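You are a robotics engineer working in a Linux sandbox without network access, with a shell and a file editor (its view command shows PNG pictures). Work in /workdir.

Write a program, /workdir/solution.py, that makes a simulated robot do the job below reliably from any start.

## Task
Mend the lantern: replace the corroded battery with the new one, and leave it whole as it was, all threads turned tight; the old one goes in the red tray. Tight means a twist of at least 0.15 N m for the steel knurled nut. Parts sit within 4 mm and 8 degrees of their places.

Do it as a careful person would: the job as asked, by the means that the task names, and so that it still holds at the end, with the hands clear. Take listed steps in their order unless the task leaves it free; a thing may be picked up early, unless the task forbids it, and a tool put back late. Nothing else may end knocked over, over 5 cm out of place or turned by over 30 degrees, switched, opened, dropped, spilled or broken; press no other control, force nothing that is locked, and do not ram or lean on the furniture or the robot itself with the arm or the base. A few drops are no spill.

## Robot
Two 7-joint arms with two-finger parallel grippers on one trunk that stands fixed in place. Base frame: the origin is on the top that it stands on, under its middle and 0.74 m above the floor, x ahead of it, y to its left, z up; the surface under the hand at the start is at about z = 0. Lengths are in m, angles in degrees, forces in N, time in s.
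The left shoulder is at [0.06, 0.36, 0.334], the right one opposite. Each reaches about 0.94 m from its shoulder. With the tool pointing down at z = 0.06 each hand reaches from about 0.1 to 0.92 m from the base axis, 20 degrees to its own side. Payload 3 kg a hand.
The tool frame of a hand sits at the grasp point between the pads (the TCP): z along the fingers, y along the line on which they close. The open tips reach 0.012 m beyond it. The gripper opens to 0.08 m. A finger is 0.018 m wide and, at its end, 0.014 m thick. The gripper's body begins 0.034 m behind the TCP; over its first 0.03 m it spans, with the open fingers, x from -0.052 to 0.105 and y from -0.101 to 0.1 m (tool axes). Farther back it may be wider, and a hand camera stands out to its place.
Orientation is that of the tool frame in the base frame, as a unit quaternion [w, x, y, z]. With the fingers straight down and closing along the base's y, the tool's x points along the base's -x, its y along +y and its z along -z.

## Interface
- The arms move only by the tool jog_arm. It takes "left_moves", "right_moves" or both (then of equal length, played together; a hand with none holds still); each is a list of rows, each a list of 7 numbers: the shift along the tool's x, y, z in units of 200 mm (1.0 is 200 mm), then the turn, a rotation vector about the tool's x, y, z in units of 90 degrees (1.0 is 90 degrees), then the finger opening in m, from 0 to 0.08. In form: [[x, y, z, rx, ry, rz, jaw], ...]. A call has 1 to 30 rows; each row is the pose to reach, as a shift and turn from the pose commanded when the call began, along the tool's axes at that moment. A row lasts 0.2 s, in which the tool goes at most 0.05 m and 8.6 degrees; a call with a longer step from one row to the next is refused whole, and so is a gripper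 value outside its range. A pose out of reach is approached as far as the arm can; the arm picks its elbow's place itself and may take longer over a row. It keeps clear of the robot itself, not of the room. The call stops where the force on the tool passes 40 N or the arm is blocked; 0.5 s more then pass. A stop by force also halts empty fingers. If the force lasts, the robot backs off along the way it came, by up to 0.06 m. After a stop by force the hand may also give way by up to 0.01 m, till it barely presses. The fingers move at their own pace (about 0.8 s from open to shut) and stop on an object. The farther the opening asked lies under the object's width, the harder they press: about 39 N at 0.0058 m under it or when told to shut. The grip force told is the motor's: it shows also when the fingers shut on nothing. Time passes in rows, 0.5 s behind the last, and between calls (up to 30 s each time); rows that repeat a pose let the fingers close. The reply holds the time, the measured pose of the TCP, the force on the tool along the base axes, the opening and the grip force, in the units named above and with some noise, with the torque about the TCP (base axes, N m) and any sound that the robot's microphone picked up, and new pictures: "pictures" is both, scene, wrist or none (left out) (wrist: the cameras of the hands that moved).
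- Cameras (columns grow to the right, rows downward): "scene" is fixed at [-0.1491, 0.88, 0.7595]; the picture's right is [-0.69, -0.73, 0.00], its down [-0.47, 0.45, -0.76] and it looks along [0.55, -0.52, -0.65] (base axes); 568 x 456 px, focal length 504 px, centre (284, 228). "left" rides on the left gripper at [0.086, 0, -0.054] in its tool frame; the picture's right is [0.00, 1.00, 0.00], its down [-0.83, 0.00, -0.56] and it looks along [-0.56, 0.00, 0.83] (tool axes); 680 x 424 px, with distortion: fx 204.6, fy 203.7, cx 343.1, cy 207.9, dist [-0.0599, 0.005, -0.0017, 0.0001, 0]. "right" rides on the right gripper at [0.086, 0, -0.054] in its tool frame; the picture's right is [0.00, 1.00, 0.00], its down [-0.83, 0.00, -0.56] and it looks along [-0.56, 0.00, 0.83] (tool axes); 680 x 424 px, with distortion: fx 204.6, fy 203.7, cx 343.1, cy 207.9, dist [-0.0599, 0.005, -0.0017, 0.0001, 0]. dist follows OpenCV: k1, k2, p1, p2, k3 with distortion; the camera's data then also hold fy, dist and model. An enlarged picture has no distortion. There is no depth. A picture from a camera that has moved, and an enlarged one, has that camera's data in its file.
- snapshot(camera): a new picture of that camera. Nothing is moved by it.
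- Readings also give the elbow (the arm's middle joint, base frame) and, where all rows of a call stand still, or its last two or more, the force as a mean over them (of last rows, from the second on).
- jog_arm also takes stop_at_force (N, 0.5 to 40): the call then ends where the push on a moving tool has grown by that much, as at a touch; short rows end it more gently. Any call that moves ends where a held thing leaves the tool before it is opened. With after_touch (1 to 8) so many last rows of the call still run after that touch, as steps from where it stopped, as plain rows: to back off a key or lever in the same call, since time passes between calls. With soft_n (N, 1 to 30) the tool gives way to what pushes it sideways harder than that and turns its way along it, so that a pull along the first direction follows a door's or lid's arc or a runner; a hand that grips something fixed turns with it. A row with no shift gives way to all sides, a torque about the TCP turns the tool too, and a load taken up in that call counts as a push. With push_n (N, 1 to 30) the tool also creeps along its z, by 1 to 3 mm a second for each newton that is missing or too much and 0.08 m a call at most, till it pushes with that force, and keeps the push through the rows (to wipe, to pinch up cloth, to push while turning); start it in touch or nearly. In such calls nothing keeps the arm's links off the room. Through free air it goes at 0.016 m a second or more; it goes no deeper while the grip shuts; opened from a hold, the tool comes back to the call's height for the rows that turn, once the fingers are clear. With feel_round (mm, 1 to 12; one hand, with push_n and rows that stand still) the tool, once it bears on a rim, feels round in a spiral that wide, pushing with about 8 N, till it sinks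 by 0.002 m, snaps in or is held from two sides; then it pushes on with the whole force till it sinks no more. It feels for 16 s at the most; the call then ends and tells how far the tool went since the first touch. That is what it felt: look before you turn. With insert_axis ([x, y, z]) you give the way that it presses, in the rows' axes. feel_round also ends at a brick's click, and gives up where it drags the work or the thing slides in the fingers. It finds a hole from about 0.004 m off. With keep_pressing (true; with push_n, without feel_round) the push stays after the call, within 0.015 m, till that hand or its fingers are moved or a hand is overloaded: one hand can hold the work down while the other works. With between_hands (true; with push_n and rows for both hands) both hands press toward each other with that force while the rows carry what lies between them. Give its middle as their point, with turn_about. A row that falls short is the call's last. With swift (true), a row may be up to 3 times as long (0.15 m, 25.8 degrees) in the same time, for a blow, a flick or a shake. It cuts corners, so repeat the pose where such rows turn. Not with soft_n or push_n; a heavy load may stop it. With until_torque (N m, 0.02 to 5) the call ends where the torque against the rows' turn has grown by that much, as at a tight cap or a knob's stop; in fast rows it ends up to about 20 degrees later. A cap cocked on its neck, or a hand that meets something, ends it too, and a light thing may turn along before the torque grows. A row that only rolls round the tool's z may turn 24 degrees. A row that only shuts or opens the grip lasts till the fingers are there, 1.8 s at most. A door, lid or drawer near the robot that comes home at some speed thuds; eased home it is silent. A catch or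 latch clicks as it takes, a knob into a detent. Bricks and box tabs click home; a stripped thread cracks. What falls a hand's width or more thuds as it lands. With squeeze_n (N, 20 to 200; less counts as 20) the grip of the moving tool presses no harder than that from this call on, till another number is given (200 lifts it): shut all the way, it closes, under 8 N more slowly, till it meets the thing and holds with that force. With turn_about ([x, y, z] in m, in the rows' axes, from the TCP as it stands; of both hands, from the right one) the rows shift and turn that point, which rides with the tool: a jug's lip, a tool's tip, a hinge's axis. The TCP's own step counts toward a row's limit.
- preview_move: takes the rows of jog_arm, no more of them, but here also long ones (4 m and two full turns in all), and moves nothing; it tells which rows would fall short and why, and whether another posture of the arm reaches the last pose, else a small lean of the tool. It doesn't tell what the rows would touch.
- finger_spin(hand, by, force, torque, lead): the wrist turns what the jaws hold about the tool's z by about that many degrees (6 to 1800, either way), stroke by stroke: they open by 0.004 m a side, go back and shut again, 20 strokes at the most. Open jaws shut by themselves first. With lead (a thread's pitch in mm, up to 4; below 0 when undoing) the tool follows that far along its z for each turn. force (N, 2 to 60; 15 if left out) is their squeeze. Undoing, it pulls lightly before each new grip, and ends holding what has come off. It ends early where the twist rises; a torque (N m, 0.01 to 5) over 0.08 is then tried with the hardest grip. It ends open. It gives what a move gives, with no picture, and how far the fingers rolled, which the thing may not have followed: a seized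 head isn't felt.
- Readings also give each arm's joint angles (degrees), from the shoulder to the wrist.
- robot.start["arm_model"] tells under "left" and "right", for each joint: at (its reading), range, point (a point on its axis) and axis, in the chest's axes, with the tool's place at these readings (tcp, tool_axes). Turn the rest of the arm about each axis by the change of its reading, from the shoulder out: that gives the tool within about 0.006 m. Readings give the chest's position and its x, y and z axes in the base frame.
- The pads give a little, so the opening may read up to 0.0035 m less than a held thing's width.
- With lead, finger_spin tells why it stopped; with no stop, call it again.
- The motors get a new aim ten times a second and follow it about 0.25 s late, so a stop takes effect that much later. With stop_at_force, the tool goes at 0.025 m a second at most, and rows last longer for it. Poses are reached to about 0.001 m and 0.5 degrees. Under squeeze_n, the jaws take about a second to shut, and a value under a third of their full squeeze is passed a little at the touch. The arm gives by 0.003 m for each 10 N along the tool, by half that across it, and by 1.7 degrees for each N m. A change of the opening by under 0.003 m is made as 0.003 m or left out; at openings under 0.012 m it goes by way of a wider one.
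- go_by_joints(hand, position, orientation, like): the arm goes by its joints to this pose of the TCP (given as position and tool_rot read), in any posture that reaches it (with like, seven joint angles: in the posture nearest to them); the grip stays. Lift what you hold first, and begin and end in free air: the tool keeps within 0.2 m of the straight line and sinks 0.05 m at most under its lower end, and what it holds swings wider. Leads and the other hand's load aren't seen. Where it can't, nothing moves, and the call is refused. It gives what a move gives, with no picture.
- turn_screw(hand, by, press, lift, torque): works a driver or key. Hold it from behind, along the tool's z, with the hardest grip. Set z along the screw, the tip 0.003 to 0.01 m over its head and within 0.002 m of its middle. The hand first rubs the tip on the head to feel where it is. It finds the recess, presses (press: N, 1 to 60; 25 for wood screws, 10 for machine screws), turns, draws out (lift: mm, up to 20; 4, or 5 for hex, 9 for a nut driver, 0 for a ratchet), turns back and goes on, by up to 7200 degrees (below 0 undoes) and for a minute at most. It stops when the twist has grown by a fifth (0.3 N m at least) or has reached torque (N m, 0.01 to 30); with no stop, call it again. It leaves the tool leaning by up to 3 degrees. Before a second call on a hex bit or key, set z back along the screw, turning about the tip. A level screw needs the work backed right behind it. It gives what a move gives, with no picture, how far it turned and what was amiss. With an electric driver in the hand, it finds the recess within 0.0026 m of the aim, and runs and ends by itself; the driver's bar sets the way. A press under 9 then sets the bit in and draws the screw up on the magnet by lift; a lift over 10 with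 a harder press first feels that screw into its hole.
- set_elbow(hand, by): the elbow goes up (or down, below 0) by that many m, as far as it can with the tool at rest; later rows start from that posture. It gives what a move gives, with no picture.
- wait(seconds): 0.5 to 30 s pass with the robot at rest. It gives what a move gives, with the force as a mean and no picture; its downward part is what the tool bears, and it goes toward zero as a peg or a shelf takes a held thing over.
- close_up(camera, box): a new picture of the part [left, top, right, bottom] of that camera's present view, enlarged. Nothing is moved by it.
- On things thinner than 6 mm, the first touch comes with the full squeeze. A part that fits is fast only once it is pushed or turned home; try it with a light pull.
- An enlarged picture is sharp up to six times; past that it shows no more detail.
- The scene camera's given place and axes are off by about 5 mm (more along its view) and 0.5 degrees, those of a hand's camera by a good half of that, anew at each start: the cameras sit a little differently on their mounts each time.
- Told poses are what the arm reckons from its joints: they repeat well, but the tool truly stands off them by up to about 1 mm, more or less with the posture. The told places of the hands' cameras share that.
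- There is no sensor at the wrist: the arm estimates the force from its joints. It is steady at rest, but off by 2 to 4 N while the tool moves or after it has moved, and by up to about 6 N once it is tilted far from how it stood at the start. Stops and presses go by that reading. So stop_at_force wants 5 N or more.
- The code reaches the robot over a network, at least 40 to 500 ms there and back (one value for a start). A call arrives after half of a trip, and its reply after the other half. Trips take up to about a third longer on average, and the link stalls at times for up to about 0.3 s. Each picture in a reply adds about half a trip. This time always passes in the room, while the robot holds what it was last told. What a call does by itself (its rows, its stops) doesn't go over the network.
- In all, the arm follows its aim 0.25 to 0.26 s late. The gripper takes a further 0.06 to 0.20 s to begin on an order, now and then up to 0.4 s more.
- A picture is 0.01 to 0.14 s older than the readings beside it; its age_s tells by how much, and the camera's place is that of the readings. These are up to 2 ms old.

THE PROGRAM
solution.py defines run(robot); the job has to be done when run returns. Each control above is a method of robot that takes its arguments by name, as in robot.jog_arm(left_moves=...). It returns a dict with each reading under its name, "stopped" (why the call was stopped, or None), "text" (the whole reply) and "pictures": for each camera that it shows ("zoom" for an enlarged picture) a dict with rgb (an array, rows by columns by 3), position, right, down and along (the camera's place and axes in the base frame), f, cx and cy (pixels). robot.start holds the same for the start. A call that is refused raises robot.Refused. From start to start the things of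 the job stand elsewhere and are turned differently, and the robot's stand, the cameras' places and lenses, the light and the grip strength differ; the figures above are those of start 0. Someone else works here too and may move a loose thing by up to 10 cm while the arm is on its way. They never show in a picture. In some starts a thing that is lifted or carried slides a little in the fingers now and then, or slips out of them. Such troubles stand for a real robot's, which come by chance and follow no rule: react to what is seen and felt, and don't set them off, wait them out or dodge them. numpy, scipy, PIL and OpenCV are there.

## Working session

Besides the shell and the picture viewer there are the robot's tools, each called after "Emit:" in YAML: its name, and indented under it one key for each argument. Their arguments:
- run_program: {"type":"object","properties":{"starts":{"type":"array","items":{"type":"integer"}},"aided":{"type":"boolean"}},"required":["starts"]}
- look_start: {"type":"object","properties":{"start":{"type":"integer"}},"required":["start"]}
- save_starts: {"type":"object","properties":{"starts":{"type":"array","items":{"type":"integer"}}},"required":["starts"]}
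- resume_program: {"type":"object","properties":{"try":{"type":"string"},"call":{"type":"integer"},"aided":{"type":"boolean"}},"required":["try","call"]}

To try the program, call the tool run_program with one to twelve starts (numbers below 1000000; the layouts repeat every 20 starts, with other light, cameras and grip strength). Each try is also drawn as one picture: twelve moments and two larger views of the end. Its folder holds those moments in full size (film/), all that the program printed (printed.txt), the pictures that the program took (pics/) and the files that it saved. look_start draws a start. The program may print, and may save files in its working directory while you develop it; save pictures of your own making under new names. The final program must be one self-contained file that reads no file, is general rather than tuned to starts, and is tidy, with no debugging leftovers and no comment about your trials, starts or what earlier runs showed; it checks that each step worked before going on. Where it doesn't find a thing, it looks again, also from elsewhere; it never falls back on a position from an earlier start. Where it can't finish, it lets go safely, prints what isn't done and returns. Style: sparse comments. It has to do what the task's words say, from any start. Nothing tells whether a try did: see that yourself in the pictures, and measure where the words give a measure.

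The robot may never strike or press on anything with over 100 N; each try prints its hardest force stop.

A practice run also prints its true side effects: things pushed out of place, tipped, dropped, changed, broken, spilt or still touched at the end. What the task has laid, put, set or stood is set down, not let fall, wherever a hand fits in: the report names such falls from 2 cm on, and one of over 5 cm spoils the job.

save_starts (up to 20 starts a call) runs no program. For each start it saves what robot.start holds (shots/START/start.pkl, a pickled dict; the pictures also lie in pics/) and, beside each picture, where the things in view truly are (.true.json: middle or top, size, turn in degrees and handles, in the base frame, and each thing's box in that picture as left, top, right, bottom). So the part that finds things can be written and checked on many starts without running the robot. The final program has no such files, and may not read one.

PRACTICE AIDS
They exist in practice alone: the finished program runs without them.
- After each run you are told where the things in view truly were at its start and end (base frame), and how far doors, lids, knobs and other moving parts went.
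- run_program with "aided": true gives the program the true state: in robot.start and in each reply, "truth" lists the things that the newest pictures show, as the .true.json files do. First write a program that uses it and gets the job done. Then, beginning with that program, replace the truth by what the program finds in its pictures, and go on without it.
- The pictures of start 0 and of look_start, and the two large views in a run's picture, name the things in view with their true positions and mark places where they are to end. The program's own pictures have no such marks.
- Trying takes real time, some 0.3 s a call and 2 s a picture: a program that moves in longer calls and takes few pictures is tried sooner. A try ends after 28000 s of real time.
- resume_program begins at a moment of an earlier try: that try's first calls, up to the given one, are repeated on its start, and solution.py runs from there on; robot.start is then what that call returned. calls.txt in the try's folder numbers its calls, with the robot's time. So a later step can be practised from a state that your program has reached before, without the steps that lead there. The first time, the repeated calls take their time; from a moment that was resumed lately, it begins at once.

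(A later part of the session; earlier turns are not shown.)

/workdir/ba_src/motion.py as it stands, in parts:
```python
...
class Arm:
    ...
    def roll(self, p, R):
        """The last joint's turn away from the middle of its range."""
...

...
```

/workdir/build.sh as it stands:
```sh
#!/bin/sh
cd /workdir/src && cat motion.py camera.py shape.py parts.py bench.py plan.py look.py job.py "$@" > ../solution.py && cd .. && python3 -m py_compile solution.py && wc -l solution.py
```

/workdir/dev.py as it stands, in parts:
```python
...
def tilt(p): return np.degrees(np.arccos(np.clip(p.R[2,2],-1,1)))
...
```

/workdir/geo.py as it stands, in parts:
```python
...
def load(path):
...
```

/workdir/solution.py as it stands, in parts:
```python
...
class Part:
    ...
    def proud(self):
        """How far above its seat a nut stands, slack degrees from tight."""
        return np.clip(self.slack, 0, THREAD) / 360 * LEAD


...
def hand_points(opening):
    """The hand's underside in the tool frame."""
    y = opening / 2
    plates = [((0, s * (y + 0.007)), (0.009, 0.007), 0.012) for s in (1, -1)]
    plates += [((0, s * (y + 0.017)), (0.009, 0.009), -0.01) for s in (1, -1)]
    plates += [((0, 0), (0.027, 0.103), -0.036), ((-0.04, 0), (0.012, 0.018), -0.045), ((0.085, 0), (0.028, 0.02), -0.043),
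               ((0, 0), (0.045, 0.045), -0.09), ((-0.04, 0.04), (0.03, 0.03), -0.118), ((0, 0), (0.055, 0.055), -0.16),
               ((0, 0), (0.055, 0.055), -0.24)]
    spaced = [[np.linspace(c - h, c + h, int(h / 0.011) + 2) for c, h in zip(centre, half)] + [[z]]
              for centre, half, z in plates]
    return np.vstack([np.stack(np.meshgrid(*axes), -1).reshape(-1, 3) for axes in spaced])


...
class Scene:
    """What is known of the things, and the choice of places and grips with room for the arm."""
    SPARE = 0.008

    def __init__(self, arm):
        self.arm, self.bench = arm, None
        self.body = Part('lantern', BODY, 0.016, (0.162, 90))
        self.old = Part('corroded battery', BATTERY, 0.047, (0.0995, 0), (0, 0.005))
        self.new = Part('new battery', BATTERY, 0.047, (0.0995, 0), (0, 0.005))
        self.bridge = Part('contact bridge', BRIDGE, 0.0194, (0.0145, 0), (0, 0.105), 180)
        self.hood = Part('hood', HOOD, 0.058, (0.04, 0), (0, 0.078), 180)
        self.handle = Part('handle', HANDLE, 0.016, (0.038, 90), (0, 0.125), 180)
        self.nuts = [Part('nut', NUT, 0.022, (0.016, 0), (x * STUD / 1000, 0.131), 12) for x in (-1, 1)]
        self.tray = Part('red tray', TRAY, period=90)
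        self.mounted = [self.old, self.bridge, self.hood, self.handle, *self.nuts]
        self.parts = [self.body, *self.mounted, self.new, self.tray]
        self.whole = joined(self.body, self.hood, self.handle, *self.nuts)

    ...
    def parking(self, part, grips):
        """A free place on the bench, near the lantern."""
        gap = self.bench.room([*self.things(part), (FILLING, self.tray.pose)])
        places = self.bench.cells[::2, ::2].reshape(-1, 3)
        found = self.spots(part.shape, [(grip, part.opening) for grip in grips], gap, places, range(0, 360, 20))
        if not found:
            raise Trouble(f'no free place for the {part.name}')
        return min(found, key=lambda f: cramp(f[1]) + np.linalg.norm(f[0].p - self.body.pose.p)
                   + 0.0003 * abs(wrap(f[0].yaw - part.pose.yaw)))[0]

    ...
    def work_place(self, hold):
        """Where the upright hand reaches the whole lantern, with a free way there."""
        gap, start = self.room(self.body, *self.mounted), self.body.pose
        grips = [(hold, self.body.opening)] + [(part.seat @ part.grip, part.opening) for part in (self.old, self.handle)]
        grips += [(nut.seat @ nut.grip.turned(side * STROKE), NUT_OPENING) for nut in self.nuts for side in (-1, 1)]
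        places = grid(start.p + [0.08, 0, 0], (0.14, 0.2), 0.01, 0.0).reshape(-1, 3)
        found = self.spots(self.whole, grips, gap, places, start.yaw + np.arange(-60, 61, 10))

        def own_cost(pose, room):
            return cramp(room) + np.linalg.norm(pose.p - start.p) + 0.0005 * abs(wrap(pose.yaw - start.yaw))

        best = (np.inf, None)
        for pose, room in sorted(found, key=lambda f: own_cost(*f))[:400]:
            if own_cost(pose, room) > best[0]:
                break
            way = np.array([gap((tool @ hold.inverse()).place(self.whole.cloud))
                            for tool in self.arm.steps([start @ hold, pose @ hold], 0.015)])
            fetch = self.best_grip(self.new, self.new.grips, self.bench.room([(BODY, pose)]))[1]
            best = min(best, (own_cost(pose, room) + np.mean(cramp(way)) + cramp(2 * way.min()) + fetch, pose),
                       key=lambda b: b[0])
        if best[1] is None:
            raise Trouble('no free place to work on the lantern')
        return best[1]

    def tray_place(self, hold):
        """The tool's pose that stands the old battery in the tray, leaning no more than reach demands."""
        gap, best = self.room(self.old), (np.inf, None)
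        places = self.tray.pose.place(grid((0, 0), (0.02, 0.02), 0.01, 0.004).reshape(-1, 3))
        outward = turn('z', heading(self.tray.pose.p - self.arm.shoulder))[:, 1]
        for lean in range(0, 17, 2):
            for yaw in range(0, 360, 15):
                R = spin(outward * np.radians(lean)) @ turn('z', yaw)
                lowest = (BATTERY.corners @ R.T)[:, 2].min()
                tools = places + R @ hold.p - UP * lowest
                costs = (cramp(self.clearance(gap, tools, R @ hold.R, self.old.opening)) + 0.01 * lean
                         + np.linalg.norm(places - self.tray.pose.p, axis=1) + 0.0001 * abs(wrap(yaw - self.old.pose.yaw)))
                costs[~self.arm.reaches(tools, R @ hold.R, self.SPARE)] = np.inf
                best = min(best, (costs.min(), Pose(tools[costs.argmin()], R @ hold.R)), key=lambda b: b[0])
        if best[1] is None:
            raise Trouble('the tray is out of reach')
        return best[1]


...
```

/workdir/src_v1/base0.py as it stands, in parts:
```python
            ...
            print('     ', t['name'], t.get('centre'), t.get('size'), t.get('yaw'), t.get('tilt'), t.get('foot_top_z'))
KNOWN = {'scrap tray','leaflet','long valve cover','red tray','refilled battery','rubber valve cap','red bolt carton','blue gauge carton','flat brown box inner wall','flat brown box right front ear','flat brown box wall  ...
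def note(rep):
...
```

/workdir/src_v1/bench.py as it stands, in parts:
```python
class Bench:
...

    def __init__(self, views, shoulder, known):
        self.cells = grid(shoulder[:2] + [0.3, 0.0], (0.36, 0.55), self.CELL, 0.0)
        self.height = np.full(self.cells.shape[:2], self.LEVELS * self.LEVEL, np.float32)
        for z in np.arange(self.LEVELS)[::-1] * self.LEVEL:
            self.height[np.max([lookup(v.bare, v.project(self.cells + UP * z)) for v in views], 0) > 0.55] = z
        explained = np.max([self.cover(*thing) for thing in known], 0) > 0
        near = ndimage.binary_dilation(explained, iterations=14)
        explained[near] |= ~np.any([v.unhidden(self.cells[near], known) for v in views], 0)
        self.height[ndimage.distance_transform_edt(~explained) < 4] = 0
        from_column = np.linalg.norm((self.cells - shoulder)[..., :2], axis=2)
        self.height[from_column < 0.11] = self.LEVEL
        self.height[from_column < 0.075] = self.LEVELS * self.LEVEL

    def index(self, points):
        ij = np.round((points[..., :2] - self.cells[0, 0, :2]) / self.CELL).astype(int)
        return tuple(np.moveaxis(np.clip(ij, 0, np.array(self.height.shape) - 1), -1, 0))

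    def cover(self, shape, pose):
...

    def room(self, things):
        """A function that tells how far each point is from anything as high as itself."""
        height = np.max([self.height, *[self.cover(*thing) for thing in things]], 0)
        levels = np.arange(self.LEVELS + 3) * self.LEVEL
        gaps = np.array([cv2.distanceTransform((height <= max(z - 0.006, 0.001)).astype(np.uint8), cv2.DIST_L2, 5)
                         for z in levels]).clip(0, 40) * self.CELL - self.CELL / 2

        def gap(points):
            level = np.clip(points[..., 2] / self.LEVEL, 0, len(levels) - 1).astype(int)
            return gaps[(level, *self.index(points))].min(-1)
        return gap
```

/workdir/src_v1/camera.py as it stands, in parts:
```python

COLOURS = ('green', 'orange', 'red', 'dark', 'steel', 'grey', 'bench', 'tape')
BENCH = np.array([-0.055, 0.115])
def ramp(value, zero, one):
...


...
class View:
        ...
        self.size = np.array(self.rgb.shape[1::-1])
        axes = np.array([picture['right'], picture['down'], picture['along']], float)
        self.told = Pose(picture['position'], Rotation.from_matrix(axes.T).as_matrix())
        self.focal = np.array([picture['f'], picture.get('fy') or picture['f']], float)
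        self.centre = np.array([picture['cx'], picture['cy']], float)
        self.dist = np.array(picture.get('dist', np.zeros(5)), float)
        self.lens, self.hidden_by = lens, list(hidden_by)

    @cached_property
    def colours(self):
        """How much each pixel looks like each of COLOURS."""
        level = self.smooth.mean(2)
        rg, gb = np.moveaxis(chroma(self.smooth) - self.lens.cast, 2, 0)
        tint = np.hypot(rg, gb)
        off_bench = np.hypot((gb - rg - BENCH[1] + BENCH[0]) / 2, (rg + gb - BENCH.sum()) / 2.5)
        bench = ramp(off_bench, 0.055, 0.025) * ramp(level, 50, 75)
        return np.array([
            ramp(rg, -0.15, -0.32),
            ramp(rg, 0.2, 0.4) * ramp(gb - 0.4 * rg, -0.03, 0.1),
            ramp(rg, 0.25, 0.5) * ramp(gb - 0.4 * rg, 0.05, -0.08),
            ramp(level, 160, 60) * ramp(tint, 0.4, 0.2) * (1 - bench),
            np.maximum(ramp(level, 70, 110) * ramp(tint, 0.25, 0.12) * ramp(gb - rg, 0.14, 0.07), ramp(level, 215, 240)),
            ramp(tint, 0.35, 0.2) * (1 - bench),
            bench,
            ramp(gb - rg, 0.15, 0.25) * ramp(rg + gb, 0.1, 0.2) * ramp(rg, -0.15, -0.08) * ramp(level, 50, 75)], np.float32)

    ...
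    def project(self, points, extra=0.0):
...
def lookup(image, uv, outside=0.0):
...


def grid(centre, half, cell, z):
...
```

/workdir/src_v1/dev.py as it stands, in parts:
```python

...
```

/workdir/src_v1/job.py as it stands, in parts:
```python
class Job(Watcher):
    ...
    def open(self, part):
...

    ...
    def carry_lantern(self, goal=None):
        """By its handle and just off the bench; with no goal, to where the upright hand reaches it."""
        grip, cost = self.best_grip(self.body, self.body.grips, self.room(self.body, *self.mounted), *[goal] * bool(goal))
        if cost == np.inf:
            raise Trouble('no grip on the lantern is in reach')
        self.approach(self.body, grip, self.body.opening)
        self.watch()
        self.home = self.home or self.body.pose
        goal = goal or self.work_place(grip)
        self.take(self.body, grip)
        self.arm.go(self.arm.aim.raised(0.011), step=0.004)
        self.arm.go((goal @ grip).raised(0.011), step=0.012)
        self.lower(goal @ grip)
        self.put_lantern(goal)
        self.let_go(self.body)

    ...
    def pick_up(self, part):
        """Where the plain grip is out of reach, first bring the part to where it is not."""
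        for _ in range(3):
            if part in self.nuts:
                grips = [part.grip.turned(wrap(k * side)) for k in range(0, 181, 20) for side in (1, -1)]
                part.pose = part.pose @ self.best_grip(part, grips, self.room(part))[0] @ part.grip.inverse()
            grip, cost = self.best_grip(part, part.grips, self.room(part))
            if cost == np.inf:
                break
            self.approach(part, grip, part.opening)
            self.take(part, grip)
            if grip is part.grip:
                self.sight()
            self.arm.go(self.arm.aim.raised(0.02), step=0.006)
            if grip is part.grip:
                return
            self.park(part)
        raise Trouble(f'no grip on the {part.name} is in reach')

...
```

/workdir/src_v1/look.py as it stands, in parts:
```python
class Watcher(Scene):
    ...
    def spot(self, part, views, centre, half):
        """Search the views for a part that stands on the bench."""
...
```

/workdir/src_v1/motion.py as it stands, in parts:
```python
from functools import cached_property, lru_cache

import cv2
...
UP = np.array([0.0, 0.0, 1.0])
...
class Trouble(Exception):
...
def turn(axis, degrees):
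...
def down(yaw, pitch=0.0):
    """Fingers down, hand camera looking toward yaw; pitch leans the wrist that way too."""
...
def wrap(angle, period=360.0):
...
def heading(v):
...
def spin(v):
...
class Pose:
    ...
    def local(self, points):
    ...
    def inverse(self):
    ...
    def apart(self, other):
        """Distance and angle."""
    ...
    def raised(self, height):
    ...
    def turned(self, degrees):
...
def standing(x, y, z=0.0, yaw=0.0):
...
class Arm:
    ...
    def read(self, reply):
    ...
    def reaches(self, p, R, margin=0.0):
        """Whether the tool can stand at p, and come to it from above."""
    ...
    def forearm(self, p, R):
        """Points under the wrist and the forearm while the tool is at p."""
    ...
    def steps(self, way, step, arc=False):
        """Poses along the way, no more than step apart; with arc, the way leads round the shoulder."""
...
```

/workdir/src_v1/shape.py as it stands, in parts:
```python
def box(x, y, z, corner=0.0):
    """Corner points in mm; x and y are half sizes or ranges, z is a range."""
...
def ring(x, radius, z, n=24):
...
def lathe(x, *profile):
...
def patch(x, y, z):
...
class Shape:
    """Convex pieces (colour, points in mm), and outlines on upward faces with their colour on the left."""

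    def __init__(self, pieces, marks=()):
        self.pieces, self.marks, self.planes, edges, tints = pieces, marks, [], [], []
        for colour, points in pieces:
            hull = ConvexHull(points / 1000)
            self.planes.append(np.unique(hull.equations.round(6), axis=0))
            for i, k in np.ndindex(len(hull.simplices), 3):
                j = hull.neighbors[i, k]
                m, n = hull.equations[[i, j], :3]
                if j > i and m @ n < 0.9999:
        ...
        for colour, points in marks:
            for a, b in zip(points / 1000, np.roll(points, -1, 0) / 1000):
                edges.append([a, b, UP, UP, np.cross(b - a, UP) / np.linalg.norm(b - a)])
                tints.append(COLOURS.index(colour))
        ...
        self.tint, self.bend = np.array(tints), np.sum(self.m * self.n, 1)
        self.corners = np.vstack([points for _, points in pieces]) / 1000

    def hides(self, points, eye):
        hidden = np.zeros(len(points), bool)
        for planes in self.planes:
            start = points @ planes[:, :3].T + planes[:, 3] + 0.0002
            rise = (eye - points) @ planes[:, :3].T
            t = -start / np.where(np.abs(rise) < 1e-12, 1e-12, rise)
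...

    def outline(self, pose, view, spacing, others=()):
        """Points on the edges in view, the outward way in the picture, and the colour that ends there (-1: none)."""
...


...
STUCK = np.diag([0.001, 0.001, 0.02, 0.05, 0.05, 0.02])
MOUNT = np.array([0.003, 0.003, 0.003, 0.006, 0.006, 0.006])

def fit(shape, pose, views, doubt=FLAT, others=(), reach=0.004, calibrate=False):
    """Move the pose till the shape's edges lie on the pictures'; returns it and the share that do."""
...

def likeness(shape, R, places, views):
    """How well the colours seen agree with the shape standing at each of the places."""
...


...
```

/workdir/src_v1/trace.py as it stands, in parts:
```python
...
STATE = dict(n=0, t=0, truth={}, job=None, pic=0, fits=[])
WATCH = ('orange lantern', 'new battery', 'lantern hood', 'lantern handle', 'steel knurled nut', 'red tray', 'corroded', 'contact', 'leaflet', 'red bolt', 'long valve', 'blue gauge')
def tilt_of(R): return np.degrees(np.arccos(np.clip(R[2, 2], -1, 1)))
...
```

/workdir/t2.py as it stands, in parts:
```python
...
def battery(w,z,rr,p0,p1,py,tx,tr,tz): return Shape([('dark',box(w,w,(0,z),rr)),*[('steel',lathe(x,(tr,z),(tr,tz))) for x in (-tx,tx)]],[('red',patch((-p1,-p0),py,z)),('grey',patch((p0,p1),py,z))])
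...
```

```bash
cd /workdir/src && python3 - <<'EOF'
import re
def sub(f, a, b):
    s=open(f).read(); assert s.count(a)==1,(f,a,s.count(a)); open(f,'w').write(s.replace(a,b))
def between(f, a, b, new):
    s=open(f).read(); i=s.index(a); j=s.index(b,i) if b else len(s); open(f,'w').write(s[:i]+new+s[j:])

sub('motion.py','from functools import cached_property, lru_cache\n','from contextlib import suppress\nfrom functools import cached_property, lru_cache\nfrom itertools import product\nfrom operator import itemgetter\n')
sub('camera.py','            ramp(tint, 0.35, 0.2) * (1 - bench),\n','            np.maximum(ramp(tint, 0.35, 0.2) * (1 - bench), green),\n')
sub('camera.py','            ramp(rg, -0.15, -0.32),\n','            green,\n')
sub('camera.py',"        return np.array([\n            green","        green = ramp(rg, -0.15, -0.32)\n        return np.array([\n            green")
sub('camera.py',"'steel', 'grey', 'bench'","'steel', 'casing', 'bench'")

sub('shape.py','and outlines on upward faces with their colour on the left.','and outlines on level faces with their colour on the left.')
sub('shape.py',"""            for a, b in zip(points / 1000, np.roll(points, -1, 0) / 1000):
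                edges.append([a, b, UP, UP, np.cross""","""            facing = UP if points[0, 2] > 0 else -UP
            for a, b in zip(points / 1000, np.roll(points, -1, 0) / 1000):
                edges.append([a, b, facing, facing, np.cross""")
sub('shape.py',"""for _, points in pieces]) / 1000
""","""for _, points in pieces]) / 1000
        self.middle = (self.corners.min(0) + self.corners.max(0)) / 2

    def lying(self, R):
        \"\"\"The pose that is turned by R and touches the bench, with its middle over the origin.\"\"\"
        return Pose([*-R[:2] @ self.middle, -np.min(self.corners @ R[2])], R)
""")
between('shape.py','    @cached_property\n    def from_above','    def outline(','''    def top(self, pose, points):
        """The height of the upper side at each point's place, and its colour (-1: the shape is not there)."""
        height, tint = np.zeros(points.shape[:-1]), np.full(points.shape[:-1], -1)
        for (colour, _), planes in zip(self.pieces, self.planes):
            slope = planes[:, :3] @ pose.R[2]
            slope[np.abs(slope) < 1e-6] = 1e-9
            z = -(pose.local(points * [1, 1, 0]) @ planes[:, :3].T + planes[:, 3]) / slope
            top = np.where(slope > 0, z, 9).min(-1)
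            higher = top > np.maximum(np.where(slope < 0, z, -9).max(-1), height)
            height[higher], tint[higher] = top[higher], COLOURS.index(colour)
        return height, tint

    def from_above(self, pose):
        """Points on the upper side with their colours, and points just beside the shape."""
        corners = pose.place(self.corners)
        low, high = corners.min(0), corners.max(0)
        cell = np.sqrt(np.prod((high - low)[:2])) / 14
        points = grid((low + high) / 2, (high - low) / 2 + 2.5 * cell, cell, 0.0)
        points[..., 2], tint = self.top(pose, points)
        own = pose.local(points)
        for colour, outline in self.marks:
            a = outline / 1000
            left = np.cross(np.roll(a, -1, 0) - a, own[..., None, :] - a)[..., 2] > 0
            tint[left.all(2) & (np.abs(own[..., 2] - a[0, 2]) < 0.002)] = COLOURS.index(colour)
        gap, nearest = ndimage.distance_transform_edt(tint < 0, return_indices=True)
        points[..., 2] = points[tuple(nearest)][..., 2]
        return points[tint >= 0], tint[tint >= 0], points[(gap > 1.2) & (gap < 2.3)]

''')
sub('shape.py',"MOUNT = np","FREE = np.diag([0.01, 0.01, 0.01, 0.3, 0.3, 0.3])\nMOUNT = np")
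between('shape.py','def likeness(',None,'''def likeness(sight, views, R=np.eye(3), places=np.zeros((1, 3))):
    """How well the colours seen agree with a shape's sight from above, turned by R and moved to each of the places."""
    points, tint, beside = sight
    kinds, counts = np.unique(tint, return_counts=True)
    scores, weights = [], []
    for view in views:
        uv = view.project(places[:, None] + points @ R.T)
        shares = [lookup(view.colours[k], uv[:, tint == k]).mean(1) for k in kinds]
        spill = lookup(view.colours[kinds[counts.argmax()]], view.project(places[:, None] + beside @ R.T)).mean(1)
        inner = np.exp(np.average(np.log(np.array(shares) + 0.05), 0, np.sqrt(counts)))
        scores.append(inner * (1 - 0.8 * spill))
        weights.append(view.inside(uv).mean(1) ** 2)
    return np.sum(np.multiply(scores, weights), 0) / (np.sum(weights, 0) + 0.3)


def search(shape, rest, views, centre, half, others, period):
    """The likeliest poses of the shape resting that way within half of the centre, on the bench or on the others."""
    sight = points, tint, _ = shape.from_above(rest)
    cell = min(np.ptp(points[:, :2], axis=0).min() / 6, 0.008)
    places = grid(centre, half, cell, 0.0)
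    places[..., 2] = np.max([places[..., 2], *[other.top(pose, places)[0] for other, pose in others]], 0)
    key = points[tint == tint.min()]
    seen = [lookup(v.colours[tint.min()], v.project(places + UP * np.median(key[:, 2])), np.nan) for v in views]
    away = ndimage.distance_transform_edt(np.nansum(np.subtract(seen, 0.5), 0) <= 0) * cell
    places = places[away < np.hypot(*key[:, :2].T).min() + 1.5 * cell]
    for twin in (pose.place(shape.middle) for other, pose in others if other is shape):
        places = places[np.linalg.norm((places - twin)[:, :2], axis=1) > 4 * cell]
    period = period if abs(rest.R[2, 2]) > 0.99 else 360
    yaws = np.arange(0, period, max(12, 60 * cell / np.abs(points[:, :2]).max()))
    scores = np.array([likeness(sight, views, turn('z', yaw), places) for yaw in yaws]) if len(places) else np.zeros(1)
    found = []
    while len(found) < 4 and scores.max() > 0.2:
        i, j = np.unravel_index(scores.argmax(), scores.shape)
        found.append((scores.max(), standing(*places[j], yaws[i]) @ rest))
        scores[np.ix_(np.abs(wrap(yaws - yaws[i], period)) < 30, np.linalg.norm(places - places[j], axis=1) < 0.02)] = 0
    return found


def judge(shape, guess, views, doubt, others):
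    """A score from edges and colours, the share of edges found, and the pose after a fit."""
    pose, share = fit(shape, guess, views, doubt, others, 0.008)
    return share * likeness(shape.from_above(pose), views)[0], share, pose
''')
EOF
cat > parts.py <<'EOF'


STUD, STUD_TOP, CLEAR = 43, 0.147, 0.162
THREAD, LEAD = 2160, 0.001
STROKE, GAIN = 40, 77.5
HOVER, PUSH = 0.06, 0.0105
PROBES = [turn('z', 360 * k / n)[:, 0] * radius for radius, n in ((0.0015, 6), (0.003, 12)) for k in range(n)]


def holes(colour, radius, *heights, xs=(-STUD, STUD)):
    return [(colour, ring(x, radius, z)[::-1]) for x in xs for z in heights]


def lamp(*profile):
    return lathe(0, *profile)[:, [0, 2, 1]] * [1, -1, 1] + [0, 0, 40.4]


BATTERY = Shape([('casing', box(23.45, 23.45, (0, 100), 1.9)), *[('steel', lathe(x, (3, 100), (3, 104.9))) for x in (-13, 13)]],
                [('red', patch((-21.1, -5), 19.1, 100))])
BODY = Shape([('orange', box(51.35, 28.75, (0, 78))), ('orange', lamp((23, 28.75), (37, 60.9))),
              ('dark', lamp((39.3, 60.9), (39.3, 74.9))),
              *[('steel', lathe(x, (2.95, 78), (2.95, 145.9), (2.45, 146.7))) for x in (-STUD, STUD)]],
             [('dark', patch((-24.4, 24.4), 24.4, 78)), ('red', patch((-37.8, -27.8), 20, 78))])
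BRIDGE = Shape([('green', box(48.6, 10.05, (0, 12)))],
               holes('green', 3.6, 0, 12) + holes('green', 4.6, 12, xs=(-13, 13))
               + [('orange', patch(x, 4.1, 12)) for x in ((-39.1, -17.9), (17.9, 39.1))])
HOOD = Shape([('orange', box(52.75, 28.85, (0, 47)))], holes('orange', 4.25, 47))
HANDLE = Shape([('dark', box(51.8, 11.85, (0, 6))), ('dark', box(6.5, 39.5, (0, 6))),
                *[('dark', box(6.5, y, (6, 31))) for y in ((32.7, 39.5), (-39.5, -32.7))],
                ('dark', box(7.75, 41.8, (30.3, 43.9), 3.2))], holes('dark', 3.5, 0, 6))
NUT = Shape([('steel', lathe(0, (10.55, 2.65), (10.55, 14))), ('steel', lathe(0, (6, 0), (6, 2.65)))],
            holes('steel', 3.05, 0, 14, xs=(0,)))
TRAY = Shape([('red', np.vstack([box(65, 58, (0, 30)), box(58, 65, (0, 30)), box(63, 63, (0, 30))]))])
HOLLOW_TRAY = Shape([('red', box(62, 62, (0, 4)))]
                    + [('red', box((59, 65), 63, (0, 30)) @ turn('z', yaw)) for yaw in range(0, 360, 90)])
FILLING = Shape([('casing', box(42, 42, (0, 110)))])


@lru_cache
def joined(*parts):
    def moved(items, part):
        return [(colour, points + part.seat.p * 1000) for colour, points in items]
    return Shape([item for part in parts for item in moved(part.shape.pieces, part)])


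def hand_shape(opening):
    y = opening * 500
    pad = box(9.5, (y, y + 14.5), (-9, 12))
    knuckle = np.vstack([box(9.5, (y + 4, y + 14.5), (-9, -8)), box(11, (y + 12, y + 26), (-24, -22))])
    root = box(12, (y + 2, y + 27), (-38, -23))
    fingers = [piece * [1, side, 1] for piece in (pad, knuckle, root) for side in (1, -1)]
    return Shape([('casing', piece) for piece in (*fingers, box((-30, 22), 100, (-90, -36)))])


@lru_cache
def hand_points(opening):
    """The hand's underside in the tool frame."""
    y = opening / 2
    plates = [((0, s * (y + 0.007)), (0.009, 0.007), 0.012) for s in (1, -1)]
    plates += [((0, s * (y + 0.017)), (0.009, 0.009), -0.01) for s in (1, -1)]
    plates += [((0, 0), (0.027, 0.103), -0.035), ((-0.04, 0), (0.012, 0.018), -0.044), ((0.083, 0), (0.023, 0.02), -0.053),
               ((0, 0), (0.045, 0.045), -0.09), ((0.11, 0), (0.008, 0.02), -0.088), ((-0.04, 0.04), (0.03, 0.03), -0.118),
               ((0, 0), (0.06, 0.06), -0.16), ((0, 0), (0.07, 0.07), -0.24)]
    spaced = [[np.linspace(c - h, c + h, int(h / 0.011) + 2) for c, h in zip(centre, half)] + [[z]]
              for centre, half, z in plates]
    return np.vstack([np.stack(np.meshgrid(*axes), -1).reshape(-1, 3) for axes in spaced])


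def strain(tool, opening):
    """The cost of a leaning hand; without bound where it would meet the bench."""
    lean, lowest = np.arccos(min(-tool.R[2, 2], 1)), tool.p[2] + np.min(hand_points(opening) @ tool.R[2])
    return 0.3 * lean ** 2 if lean < 1.1 and lowest > 0.002 else np.inf


class Grip(Pose):
    """The tool's pose on a part, the width between the pads there, and the cost of so poor a hold."""

    def __init__(self, p, R, width, cost=0.0, play=0.012):
        super().__init__(p, R)
        self.width, self.opening, self.cost = width, width + play, cost


def pinches(shape, axis, width, middle, span):
    """Grips from all round that close along the axis: on the middle, moved by span toward the hand (mm)."""
    y, grips = np.eye(3)['xyz'.index(axis)], {}
    for angle, back, side, least in product(range(0, 360, 10), (-0.008, 0.0, 0.006), (1, -1), (0.01, 0.6)):
        z = turn(axis, angle) @ np.roll(y, 1)
        p = (middle - np.sign(z) * (np.abs(z) > least) * span) / 1000 - z * back
        grip = Grip(p, np.column_stack([side * np.cross(y, z), side * y, z]), width / 1000,
                    np.linalg.norm(p + z * back - shape.middle) + 1500 * (back + 0.008) ** 2)
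        across, aside, deep = grip.local(shape.cloud).T
        in_the_way = (np.abs(across) < 0.014) & (deep < 0.016) & (np.abs(aside) > grip.width / 2 + 0.002)
        if deep.min() > -0.027 and not in_the_way.any() and (any(span) or back >= 0):
            grips[angle, side, *p] = grip
    return list(grips.values())


class Part:
    """seat: its pose on the lantern; grip: the plain one, which mounts it; rests: the ways it lies, upright first."""

    def __init__(self, name, shape, period=360, seat=(0.0, 0.0), grip=None, rests=(), pinch=()):
        self.name, self.shape, self.period, self.grip = name, shape, period, grip
        self.seat = standing(seat[0], 0, seat[1])
        self.rests = [shape.lying(turn('zy', angles)) for angles in ((0, 0), *rests)]
        self.grips = [grip, *[other for way in pinch for other in pinches(shape, *way)]]
        self.pose, self.slack = None, 0.0

    @property
    def middle(self):
        return self.pose.place(self.shape.middle)

    @property
    def proud(self):
        """How far above its seat a nut stands, slack degrees from tight."""
        return np.clip(self.slack, 0, THREAD) / 360 * LEAD

    def alike(self, pose):
        return [pose @ standing(0, 0, 0, yaw) for yaw in range(0, 360, self.period)]

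    def release(self, rest, hold, opening):
        """The cost of setting it down at rest, and its pose then: tipped, if it will fall back, to spare the hand."""
        axis, poses = np.cross(UP, rest.R @ hold.R[:, 2]), []
        for tip in np.radians([0, 10, 20, 30, 40]):
            R = spin(axis / (np.linalg.norm(axis) + 1e-9) * tip) @ rest.R
            pivot = self.shape.corners[np.argmin(self.shape.corners @ R[2])]
            poses.append(Pose(rest.place(pivot) * [1, 1, 0] - R @ pivot, R))
        rising = np.cumprod(np.diff([pose.place(self.shape.middle)[2] for pose in poses]) > 0)
        return min(((strain(pose @ hold, opening) + 0.3 * k, pose) for k, pose in enumerate(poses[:max(1, rising.sum())])),
                   key=itemgetter(0))

    @cached_property
    def to_go(self):
        """For each grip, the cost of setting down and taking anew till the plain grip is reached."""
        take = np.array([[strain(rest @ grip, grip.opening) + grip.cost for grip in self.grips] for rest in self.rests])
        leave = np.array([[self.release(rest, grip, grip.opening)[0] if (rest @ grip).R[2, 2] < 0.05 else np.inf
                           for grip in self.grips] for rest in self.rests])
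        to_go = np.array([0] + [np.inf] * (len(self.grips) - 1))
        for _ in range(4):
            to_go[1:] = np.min(leave + 1 + np.min(take + to_go, 1)[:, None], 0)[1:]
        return to_go

    def takings(self, pose):
        return [(strain(pose @ grip, grip.opening) + grip.cost + to_go, grip) for grip, to_go in zip(self.grips, self.to_go)]
EOF
python3 - <<'EOF'
def sub(f, a, b):
    s=open(f).read(); assert s.count(a)==1,(f,a,s.count(a)); open(f,'w').write(s.replace(a,b))
def between(f, a, b, new):
    s=open(f).read(); i=s.index(a); j=s.index(b,i) if b else len(s); open(f,'w').write(s[:i]+new+s[j:])
sub('bench.py','def __init__(self, views, shoulder, known):','def __init__(self, views, shoulder, chest, known):')
between('bench.py','        from_column =','    def index','''        for column, radius, height in ((shoulder, 0.11, 0.01), (shoulder, 0.075, 0.28), (chest, 0.09, 0.08)):
            self.height[np.linalg.norm((self.cells - column)[..., :2], axis=2) < radius] = height

''')
between('bench.py','    def room(',None,'''    def room(self, things):
        """A function that tells how near a set of points comes to anything as high as they; below 0: how deep into it."""
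        height = np.max([self.height, *[self.cover(*thing) for thing in things]], 0)
        layers = [(height > max(z - 0.002, 0)).astype(np.uint8) for z in np.arange(0, 0.3, 0.0025)]
        outside, inside = np.minimum([[cv2.distanceTransform(layer ^ flip, cv2.DIST_L2, 5) for layer in layers]
                                      for flip in (1, 0)], 40)
        gaps = (outside - inside - 0.5) * self.CELL

        def gap(points):
            level = np.clip(points[..., 2] / 0.0025, 0, len(layers) - 1).astype(int)
            return gaps[(level, *self.index(points))].min(-1)
        return gap
''')
EOF
cat > plan.py <<'EOF'


def cramp(room):
    return 1000 * np.maximum(0.03 - room, 0) ** 2 + 3 * (room < 0.003)


def cheapest(options, finish, complaint, most=None):
    """Options are (cost, ...), and finish gives (further cost, ...) for one; returns what it gives for the cheapest."""
    best = (np.inf,)
    for cost, *option in sorted(options, key=itemgetter(0))[:most]:
        if cost >= best[0]:
            break
        further, *result = finish(*option)
        best = min(best, (cost + further, *result), key=itemgetter(0))
    if best[0] == np.inf:
        raise Trouble(complaint)
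    return best[1:]


class Scene:
    """What is known of the things, and the choice of places and grips with room for the arm."""

    def __init__(self, arm):
        self.arm, self.bench, self.failed = arm, None, []
        self.body = Part('lantern', BODY)
        self.body.grips = [Grip(UP * 0.162, down(90, pitch), 0.016, pitch / 5000, 0.022) for pitch in range(25, 46, 5)]
        self.old, self.new = (
            Part(name, BATTERY, 360, (0, 0.005), Grip(UP * 0.0995, down(0), 0.047), [(0, 90), (90, 90), (0, 180)],
                 [('x', 47, (0, 0, 50), (0, 15, 42)), ('y', 47, (0, 0, 50), (15, 0, 42))])
            for name in ('corroded battery', 'new battery'))
        self.bridge = Part('contact bridge', BRIDGE, 180, (0, 0.105), Grip(UP * 0.0145, down(0), 0.0194), [(90, 90), (0, 180)],
                           [('y', 19.4, (0, 0, 6), (38, 0, 0)), ('y', 19.4, (0, 0, 6), (0, 0, 0)), ('z', 12, (0, 0, 6), (0, 0, 0))])
        self.hood = Part('hood', HOOD, 180, (0, 0.078), Grip(UP * 0.04, down(0), 0.058), [(0, 90), (90, 90), (0, 180)],
                         [('y', 58, (0, 0, 23.5), (44, 0, 15)), ('z', 47, (0, 0, 23.5), (46, 22, 0))])
        self.handle = Part('handle', HANDLE, 180, (0, 0.125), Grip(UP * 0.038, down(90), 0.016),
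                           [(0, 140), (58.5, 87), (-58.5, 87), (0, 180)],
                           [('x', 16, (0, 0, 37), (0, 30, 0)), ('y', 23.7, (0, 0, 3), (42, 0, 0))])
        self.nuts = [Part('nut', NUT, 20, (x * STUD / 1000, 0.131), Grip(UP * 0.016, down(0), 0.0215, play=0.0075),
                          [(0, 90), (0, 180)], [('y', 21.5, (0, 0, 8), (0, 0, 0))]) for x in (-1, 1)]
        self.tray = Part('red tray', TRAY, 90)
        self.mounted = [self.old, self.bridge, self.hood, self.handle, *self.nuts]
        self.parts = [self.body, *self.mounted, self.new, self.tray]
        self.whole = joined(self.body, self.hood, self.handle, *self.nuts)

    def things(self, *without):
        return [(HOLLOW_TRAY if part is self.tray else part.shape, part.pose)
                for part in self.parts if part.pose and part not in without]

    def put_lantern(self, pose):
        for part in self.mounted:
            part.pose = pose @ (self.body.pose.inverse() @ part.pose if part.pose else part.seat)
        self.body.pose = pose

    def seat(self, part):
        return (self.body.pose @ part.seat).raised(part.proud)

    def seated(self, part):
        off = self.seat(part).inverse() @ part.pose
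        return part in self.mounted and np.linalg.norm(off.p) < 0.0035 and off.R[2, 2] > 0.998

    def in_tray(self, part):
        return np.abs(self.tray.pose.local(part.middle)[:2]).max() < 0.045

    def room(self, *without):
        return self.bench.room(self.things(*without))

    def effort(self, gap, p, R, opening, spare=0.004):
        """The cost of bringing the tool to each p: cramped, where it failed before, or out of reach."""
        way = np.array([p, p - HOVER * R[:, 2]])
        room = np.minimum(gap(way[..., None, :] + hand_points(opening) @ R.T), gap(self.arm.forearm(way, R))).min(0)
        failures = sum((np.linalg.norm(p - tool.p, axis=-1) < 0.03) * (np.trace(R @ tool.R.T) > 2.9) for tool in self.failed)
        return np.where(self.arm.reaches(p, R, spare) & self.arm.reaches(way[1], R, spare), cramp(room) + failures, np.inf)

    def spots(self, cloud, tools, gap, places, yaws):
        """The costs of the ways to stand a cloud of points on the places, with the tool poses that go with it."""
        found = []
        for R in (turn('z', yaw) for yaw in yaws):
            free = places[gap(places[:, None]) > 0.01]
            free = free[np.all([self.arm.reaches(free + R @ tool.p, R @ tool.R) for tool, _ in tools], 0)]
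            costs = np.max([cramp(gap(free[:, None] + cloud @ R.T) - 0.004)]
                           + [self.effort(gap, free + R @ tool.p, R @ tool.R, opening, 0.008) for tool, opening in tools], 0)
            found += [(cost, Pose(p, R)) for cost, p in zip(costs, free) if cost < 3]
        return found

    def parking(self, part, hold, opening):
        """The part's pose as it is let go and as it then lies: near the lantern, and nearer to its plain grip."""
        gap = self.bench.room([*self.things(part), (FILLING, self.tray.pose)])
        places, options = self.bench.cells[::3, ::3].reshape(-1, 3), []
        for rest in part.rests:
            cost, release = part.release(rest, hold, opening)
            options += [(cost + more, release, rest, grip) for more, grip in sorted(part.takings(rest), key=itemgetter(0))[:6]]

        def finish(release, rest, grip):
            found = self.spots(rest.place(part.shape.cloud), [(release @ hold, opening), (rest @ grip, grip.opening)],
                               gap, places, range(0, 360, 20))
            return min(((cost + 0.5 * np.linalg.norm(spot.p - self.body.pose.p) + 0.01 * (1 - np.vdot(spot.R @ release.R, part.pose.R) / 3),
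                         spot @ release, spot @ rest) for cost, spot in found), key=itemgetter(0), default=(np.inf,))
        return cheapest(options, finish, f'no free place for the {part.name}', 12)

    def best_grip(self, part):
        """The grip that leads soonest to the plain one; a nut is taken to stand as suits that grip."""
        gap, poses = self.room(part), part.alike(part.pose) if part in self.nuts else [part.pose]

        def finish(pose, grip):
            tool = pose @ grip
            return self.effort(gap, tool.p, tool.R, grip.opening) + tool.apart(self.arm.tool)[1] / 20000, pose, grip
        part.pose, grip = cheapest([(cost, pose, grip) for pose in poses for cost, grip in part.takings(pose)], finish,
                                   f'no grip on the {part.name} is in reach')
        return grip

    def lantern_grip(self, *poses):
        gap = self.room(self.body, *self.mounted)

        def finish(grip):
            return max(self.effort(gap, tool.p, tool.R, grip.opening) for tool in (pose @ grip for pose in poses)), grip
        return cheapest([(grip.cost, grip) for grip in self.body.grips], finish, 'no grip on the lantern is in reach')[0]

    def work_place(self, hold):
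        """Where the upright hand reaches the whole lantern, with a free way there and room round the new battery."""
        gap, start = self.room(self.body, *self.mounted), self.body.pose
        tools = [(hold, hold.opening)] + [(part.seat @ part.grip, part.grip.opening) for part in (self.old, self.handle)]
        tools += [(nut.seat @ nut.grip.turned(side * STROKE), nut.grip.opening) for nut in self.nuts for side in (-1, 1)]
        places = grid(start.p + [0.08, 0, 0], (0.14, 0.2), 0.01, 0.0).reshape(-1, 3)
        found = self.spots(self.whole.cloud, tools, gap, places, start.yaw + np.arange(-60, 61, 10))

        def finish(pose):
            way = np.array([gap((tool @ hold.inverse()).place(self.whole.cloud))
                            for tool in self.arm.steps([start @ hold, pose @ hold], 0.015)])
            beside = np.linalg.norm((pose.place(BODY.cloud) - self.new.pose.p)[:, :2], axis=1).min()
            return np.mean(cramp(way)) + cramp(2 * way.min()) + 50 * max(0.12 - beside, 0) ** 2, pose
        return cheapest([(cost + np.linalg.norm(pose.p - start.p) + 0.0005 * abs(wrap(pose.yaw - start.yaw)), pose)
                         for cost, pose in found], finish, 'no free place to work on the lantern', 600)[0]

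    def tray_place(self, hold):
        """The old battery's pose as it is let go in the tray, leaning no more than reach demands, and as it then stands."""
        gap = self.room(self.old)
        places = self.tray.pose.place(grid((0, 0), (0.02, 0.02), 0.01, 0.004).reshape(-1, 3))
        outward = turn('z', heading(self.tray.pose.p - self.arm.shoulder))[:, 1]

        def finish(lean, yaw):
            release = BATTERY.lying(spin(outward * np.radians(lean)) @ turn('z', yaw))
            tool = release @ hold
            costs = (self.effort(gap, places + tool.p, tool.R, self.old.grip.opening, 0.008)
                     + np.linalg.norm(places - self.tray.pose.p, axis=1))
            place = places[costs.argmin()]
            return costs.min(), Pose(place) @ release, standing(*place[:2] + release.p[:2], place[2], yaw)
        return cheapest([(0.01 * lean + 0.0001 * abs(wrap(yaw - self.old.pose.yaw)), lean, yaw)
                         for lean, yaw in product(range(0, 17, 2), range(0, 360, 15))], finish, 'the tray is out of reach')
EOF
python3 --version; cd .. && cat > t9.py <<'EOF'
from dev import *
t=time.time(); sc=Scene(None); print('init',time.time()-t)
for p in (sc.new,sc.bridge,sc.hood,sc.handle,sc.nuts[0]):
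    t=time.time(); p.to_go; print(p.name,len(p.grips),'%.1fs'%(time.time()-t))
    for k,rest in enumerate(p.rests):
        chain=[]; r=rest
        for _ in range(5):
            T=p.takings(r); c,g=min(T,key=itemgetter(0)); n=sum(np.isfinite(x[0]) for x in T)
            if not np.isfinite(c): chain.append('STUCK'); break
            tool=r@g
            if g is p.grip: break
            c2,rel,r2=min(((p.release(q,g,g.opening)[0]+min(x[0] for x in p.takings(q)),p.release(q,g,g.opening)[1],q) for q in p.rests),key=itemgetter(0))
            chain.append('[%.1f n%d p%s w%.0f lean%.0f roll%.0f -> rest%d tip%.0f lean%.0f]'%(c,n,(g.p*1000).round(),g.width*1000,180-tilt(tool),np.degrees(np.arcsin(tool.R[2,1])),p.rests.index(r2),rel.apart(r2)[1],180-tilt(rel@g)))
            r=r2
        print('  rest',k,*chain)
EOF
python3 t9.py
```

```text
Python 3.13.15
init 1.2383615970611572
new battery 673 0.8s
  rest 0
  rest 1 [1.4 n92 p[-10.   0.  86.] w47 lean50 roll0 -> rest0 tip0 lean40]
  rest 2 [1.4 n92 p[ 0. 10. 86.] w47 lean50 roll-0 -> rest0 tip0 lean40]
  rest 3 [2.8 n232 p[ 0. 10. 14.] w47 lean40 roll0 -> rest2 tip0 lean50] [1.4 n92 p[ 0. 10. 86.] w47 lean50 roll-0 -> rest0 tip0 lean40]
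contact bridge 353 0.4s
  rest 0
  rest 1 STUCK
  rest 2 STUCK
hood 649 0.8s
  rest 0
  rest 1 [1.4 n222 p[-38.   0.  33.] w58 lean40 roll0 -> rest0 tip0 lean50]
  rest 2 [2.6 n98 p[46. 22. 24.] w47 lean50 roll0 -> rest0 tip30 lean60]
  rest 3 [2.8 n88 p[-39.   0.  15.] w58 lean40 roll0 -> rest1 tip0 lean50] [1.4 n222 p[-38.   0.  33.] w58 lean40 roll0 -> rest0 tip0 lean50]
handle 363 0.4s
  rest 0
  rest 1 [2.5 n57 p[-34.   0.   3.] w24 lean50 roll0 -> rest0 tip30 lean60]
  rest 2 [1.4 n57 p[ 0. 25. 31.] w16 lean54 roll-31 -> rest0 tip0 lean40]
  rest 3 [1.4 n57 p[  0. -25.  31.] w16 lean54 roll-31 -> rest0 tip0 lean40]
  rest 4 [3.5 n60 p[-42.   0.   3.] w24 lean60 roll0 -> rest2 tip10 lean55] [1.4 n57 p[ 0. 25. 31.] w16 lean54 roll-31 -> rest0 tip0 lean40]
nut 145 0.1s
  rest 0
  rest 1 STUCK
  rest 2 STUCK
```

```bash
cd /workdir && python3 - <<'EOF'
def sub(f, a, b):
    s=open(f).read(); assert s.count(a)==1,(f,a,s.count(a)); open(f,'w').write(s.replace(a,b))
sub('src/parts.py','(-0.008, 0.0, 0.006)','(-0.008, 0.0, 0.004, 0.008)')
sub('src/parts.py',' and not in_the_way.any() and (any(span) or back >= 0):',' and not in_the_way.any():')
sub('src/plan.py',"""0.0194), [(90, 90), (0, 180)],
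                           [('y', 19.4, (0, 0, 6), (38, 0, 0)), ('y', 19.4, (0, 0, 6), (0, 0, 0)), ('z', 12, (0, 0, 6), (0, 0, 0))])""",
"""0.0194), sides,
                           [('y', 19.4, (0, 0, 6), (38, 0, 6)), ('z', 12, (0, 0, 6), (38, 4, 0))])""")
sub('src/plan.py',"0.047), [(0, 90), (90, 90), (0, 180)],","0.047), sides,")
sub('src/plan.py',"0.058), [(0, 90), (90, 90), (0, 180)],","0.058), sides,")
sub('src/plan.py',"        self.body = Part(","        sides = [(0, 90), (90, 90), (0, 180)]\n        self.body = Part(")
sub('src/plan.py',"(0, 0, 8), (0, 0, 0))","(0, 0, 7.5), (0, 0, 3.5))")
EOF
python3 t9.py; cat kin.py ik.py | head -70; python3 -c "
import pickle; s=pickle.load(open('/workdir/shots/0/start.pkl','rb')); print(s['arm_model']['left']['range'])"
```

```text
init 0.8592438697814941
new battery 899 0.7s
  rest 0
  rest 1 [1.4 n124 p[-10.   0.  86.] w47 lean50 roll0 -> rest0 tip0 lean40]
  rest 2 [1.4 n124 p[ 0. 10. 86.] w47 lean50 roll-0 -> rest0 tip0 lean40]
  rest 3 [2.8 n309 p[ 0. 10. 14.] w47 lean40 roll0 -> rest2 tip0 lean50] [1.4 n124 p[ 0. 10. 86.] w47 lean50 roll-0 -> rest0 tip0 lean40]
contact bridge 929 0.8s
  rest 0
  rest 1 [1.6 n314 p[-32.   0.   7.] w19 lean40 roll0 -> rest0 tip10 lean40]
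  rest 2 [3.3 n62 p[-41.   7.   6.] w12 lean50 roll0 -> rest1 tip0 lean40] [1.6 n314 p[-32.   0.   7.] w19 lean40 roll0 -> rest0 tip10 lean40]
  rest 3 [3.4 n40 p[-43.   0.  -6.] w19 lean40 roll0 -> rest1 tip0 lean50] [1.6 n314 p[-32.   0.   7.] w19 lean40 roll0 -> rest0 tip10 lean40]
hood 881 0.7s
  rest 0
  rest 1 [1.4 n300 p[-38.   0.  33.] w58 lean40 roll0 -> rest0 tip0 lean50]
  rest 2 [2.6 n132 p[46. 22. 24.] w47 lean50 roll0 -> rest0 tip30 lean60]
  rest 3 [2.8 n124 p[-39.   0.  15.] w58 lean40 roll0 -> rest1 tip0 lean50] [1.4 n300 p[-38.   0.  33.] w58 lean40 roll0 -> rest0 tip0 lean50]
handle 497 0.4s
  rest 0
  rest 1 [2.5 n76 p[-34.   0.   3.] w24 lean50 roll0 -> rest0 tip30 lean60]
  rest 2 [1.4 n79 p[ 0. 25. 31.] w16 lean54 roll-31 -> rest0 tip0 lean40]
  rest 3 [1.4 n79 p[  0. -25.  31.] w16 lean54 roll-31 -> rest0 tip0 lean40]
  rest 4 [3.5 n80 p[-42.   0.   3.] w24 lean60 roll0 -> rest2 tip10 lean55] [1.4 n79 p[ 0. 25. 31.] w16 lean54 roll-31 -> rest0 tip0 lean40]
nut 385 0.2s
  rest 0
  rest 1 [2.0 n28 p[-7.  0. 15.] w22 lean30 roll0 -> rest0 tip10 lean50]
  rest 2 [4.0 n14 p[-4.  0. -3.] w22 lean30 roll0 -> rest1 tip10 lean50] [2.0 n28 p[-7.  0. 15.] w22 lean30 roll0 -> rest0 tip10 lean50]
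import numpy as np, pickle
from scipy.spatial.transform import Rotation as Rot
d=pickle.load(open('/workdir/shots/0/start.pkl','rb'))
M=d['arm_model']['left']; chest=np.array(d['chest position'])
at=np.array(M['at']); P=np.array(M['point'])+chest; A=np.array(M['axis']); A/=np.linalg.norm(A,axis=1)[:,None]
lim=np.array(M['range'])
def fk(q):
    R=np.eye(3); t=np.zeros(3); pts=[]; ax=[]
    for i in range(7):
        pts.append(R@P[i]+t); ax.append(R@A[i])
        Ri=Rot.from_rotvec(A[i]*np.radians(q[i]-at[i])).as_matrix()
        t=R@(P[i]-Ri@P[i])+t; R=R@Ri
    return R@(np.array(M['tcp'])+chest)+t, R@np.array(M['tool_axes']).T, np.array(pts), np.array(ax)
if __name__=='__main__':
    np.set_printoptions(precision=4,suppress=True)
    for q in ([0,0,0,0,0,0,0],[0,0,0,90,0,90,0],[-69.4, -86.2, 66.3, 168.5, 66.1, 90.9, -64.7],[39.2, -78.1, -62.2, 173.8, -61.1, 80.9, -56.6]):
        p,R,pts,ax=fk(q); print(q,p); print(R); print(pts); print(ax)
import numpy as np
from kin import fk, lim
from scipy.spatial.transform import Rotation as Rot
S=np.array([0.06,0.36,0.334])
def Rz(d): return Rot.from_euler('z', d, degrees=True).as_matrix()
def Ry(d): return Rot.from_euler('y', d, degrees=True).as_matrix()
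DOWN=np.diag([-1.,1,-1])
def ik(p,R,q7):
    R6=R@Rz(q7); W=p+R6@np.array([0.088,0,-0.207]); v=W-S; d=np.linalg.norm(v)
    a=np.hypot(.316,.0825); b=np.hypot(.384,.0825); oa=np.arctan2(.0825,.316); ob=np.arctan2(.0825,.384)
    c=(a*a+b*b-d*d)/(2*a*b)
    if abs(c)>1: return []
    q4=np.pi-np.arccos(c)+oa+ob
    # in forearm frame: S relative to W
    e=np.array([.0825,0,-.384]); s=e+Ry(-np.degrees(q4))@np.array([-.0825,0,-.316]); vf=-s
    vl=R6.T@v
    h=np.hypot(vl[0],vl[2])
    if abs(vf[2])>h: return []
    out=[]
    for sg in (1,-1):
        ang=np.arctan2(vl[0],vl[2])+sg*np.arccos(vf[2]/h)
        q6=-np.degrees(ang); R5=R6@Ry(-q6)
        v5=R5.T@v
        q5=np.degrees(np.arctan2(v5[1],v5[0])-np.arctan2(vf[1],vf[0]))
        R4=R5@Rz(q5); R3=R4@Ry(-np.degrees(q4)); z=R3[:,2]
        for s2 in (1,-1):
            q2=s2*np.degrees(np.arccos(np.clip(z[2],-1,1))); q1=-np.degrees(np.arctan2(s2*z[1],s2*z[0]))
            R2=Rz(-q1)@Ry(q2); X=R2.T@R3; q3=-np.degrees(np.arctan2(X[1,0],X[0,0]))
            q=np.array([q1,q2,q3,np.degrees(q4),q5,q6,q7]); q[:6]=(q[:6]+180)%360-180
            out.append(q)
    return out
def margin(q): return np.minimum(q-lim[:,0],lim[:,1]-q)
if __name__=='__main__':
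    np.set_printoptions(precision=1,suppress=True,linewidth=200)
    p,R,_,_=fk([-69.4, -86.2, 66.3, 168.5, 66.1, 90.9, -64.7]); print(np.array(ik(p,R,-64.7)))
    for z in (0.01,0.06,0.1,0.14,0.18,0.22,0.26,0.3):
        print('z',z)
        for r in (0.14,0.16,0.18,0.20,0.22,0.24,0.26,0.28,0.30):
            best=None; ok=[]
            for q7 in range(-180,1,2):
                for q in ik(S*[1,1,0]+[r,0,z],DOWN,q7):
                    m=margin(q)[:6].min()
                    if m>0.5: ok.append(q7)
                    if best is None or m>best[0]: best=(m,q)
            print('  r',r,'%.1f'%best[0],best[1],(min(ok),max(ok)) if ok else None)
[[-164.0, 164.0], [-99.0, 99.0], [-164.0, 164.0], [6.0, 174.0], [-164.0, 164.0], [-33.0, 179.0], [-209.0, 119.0]]
```

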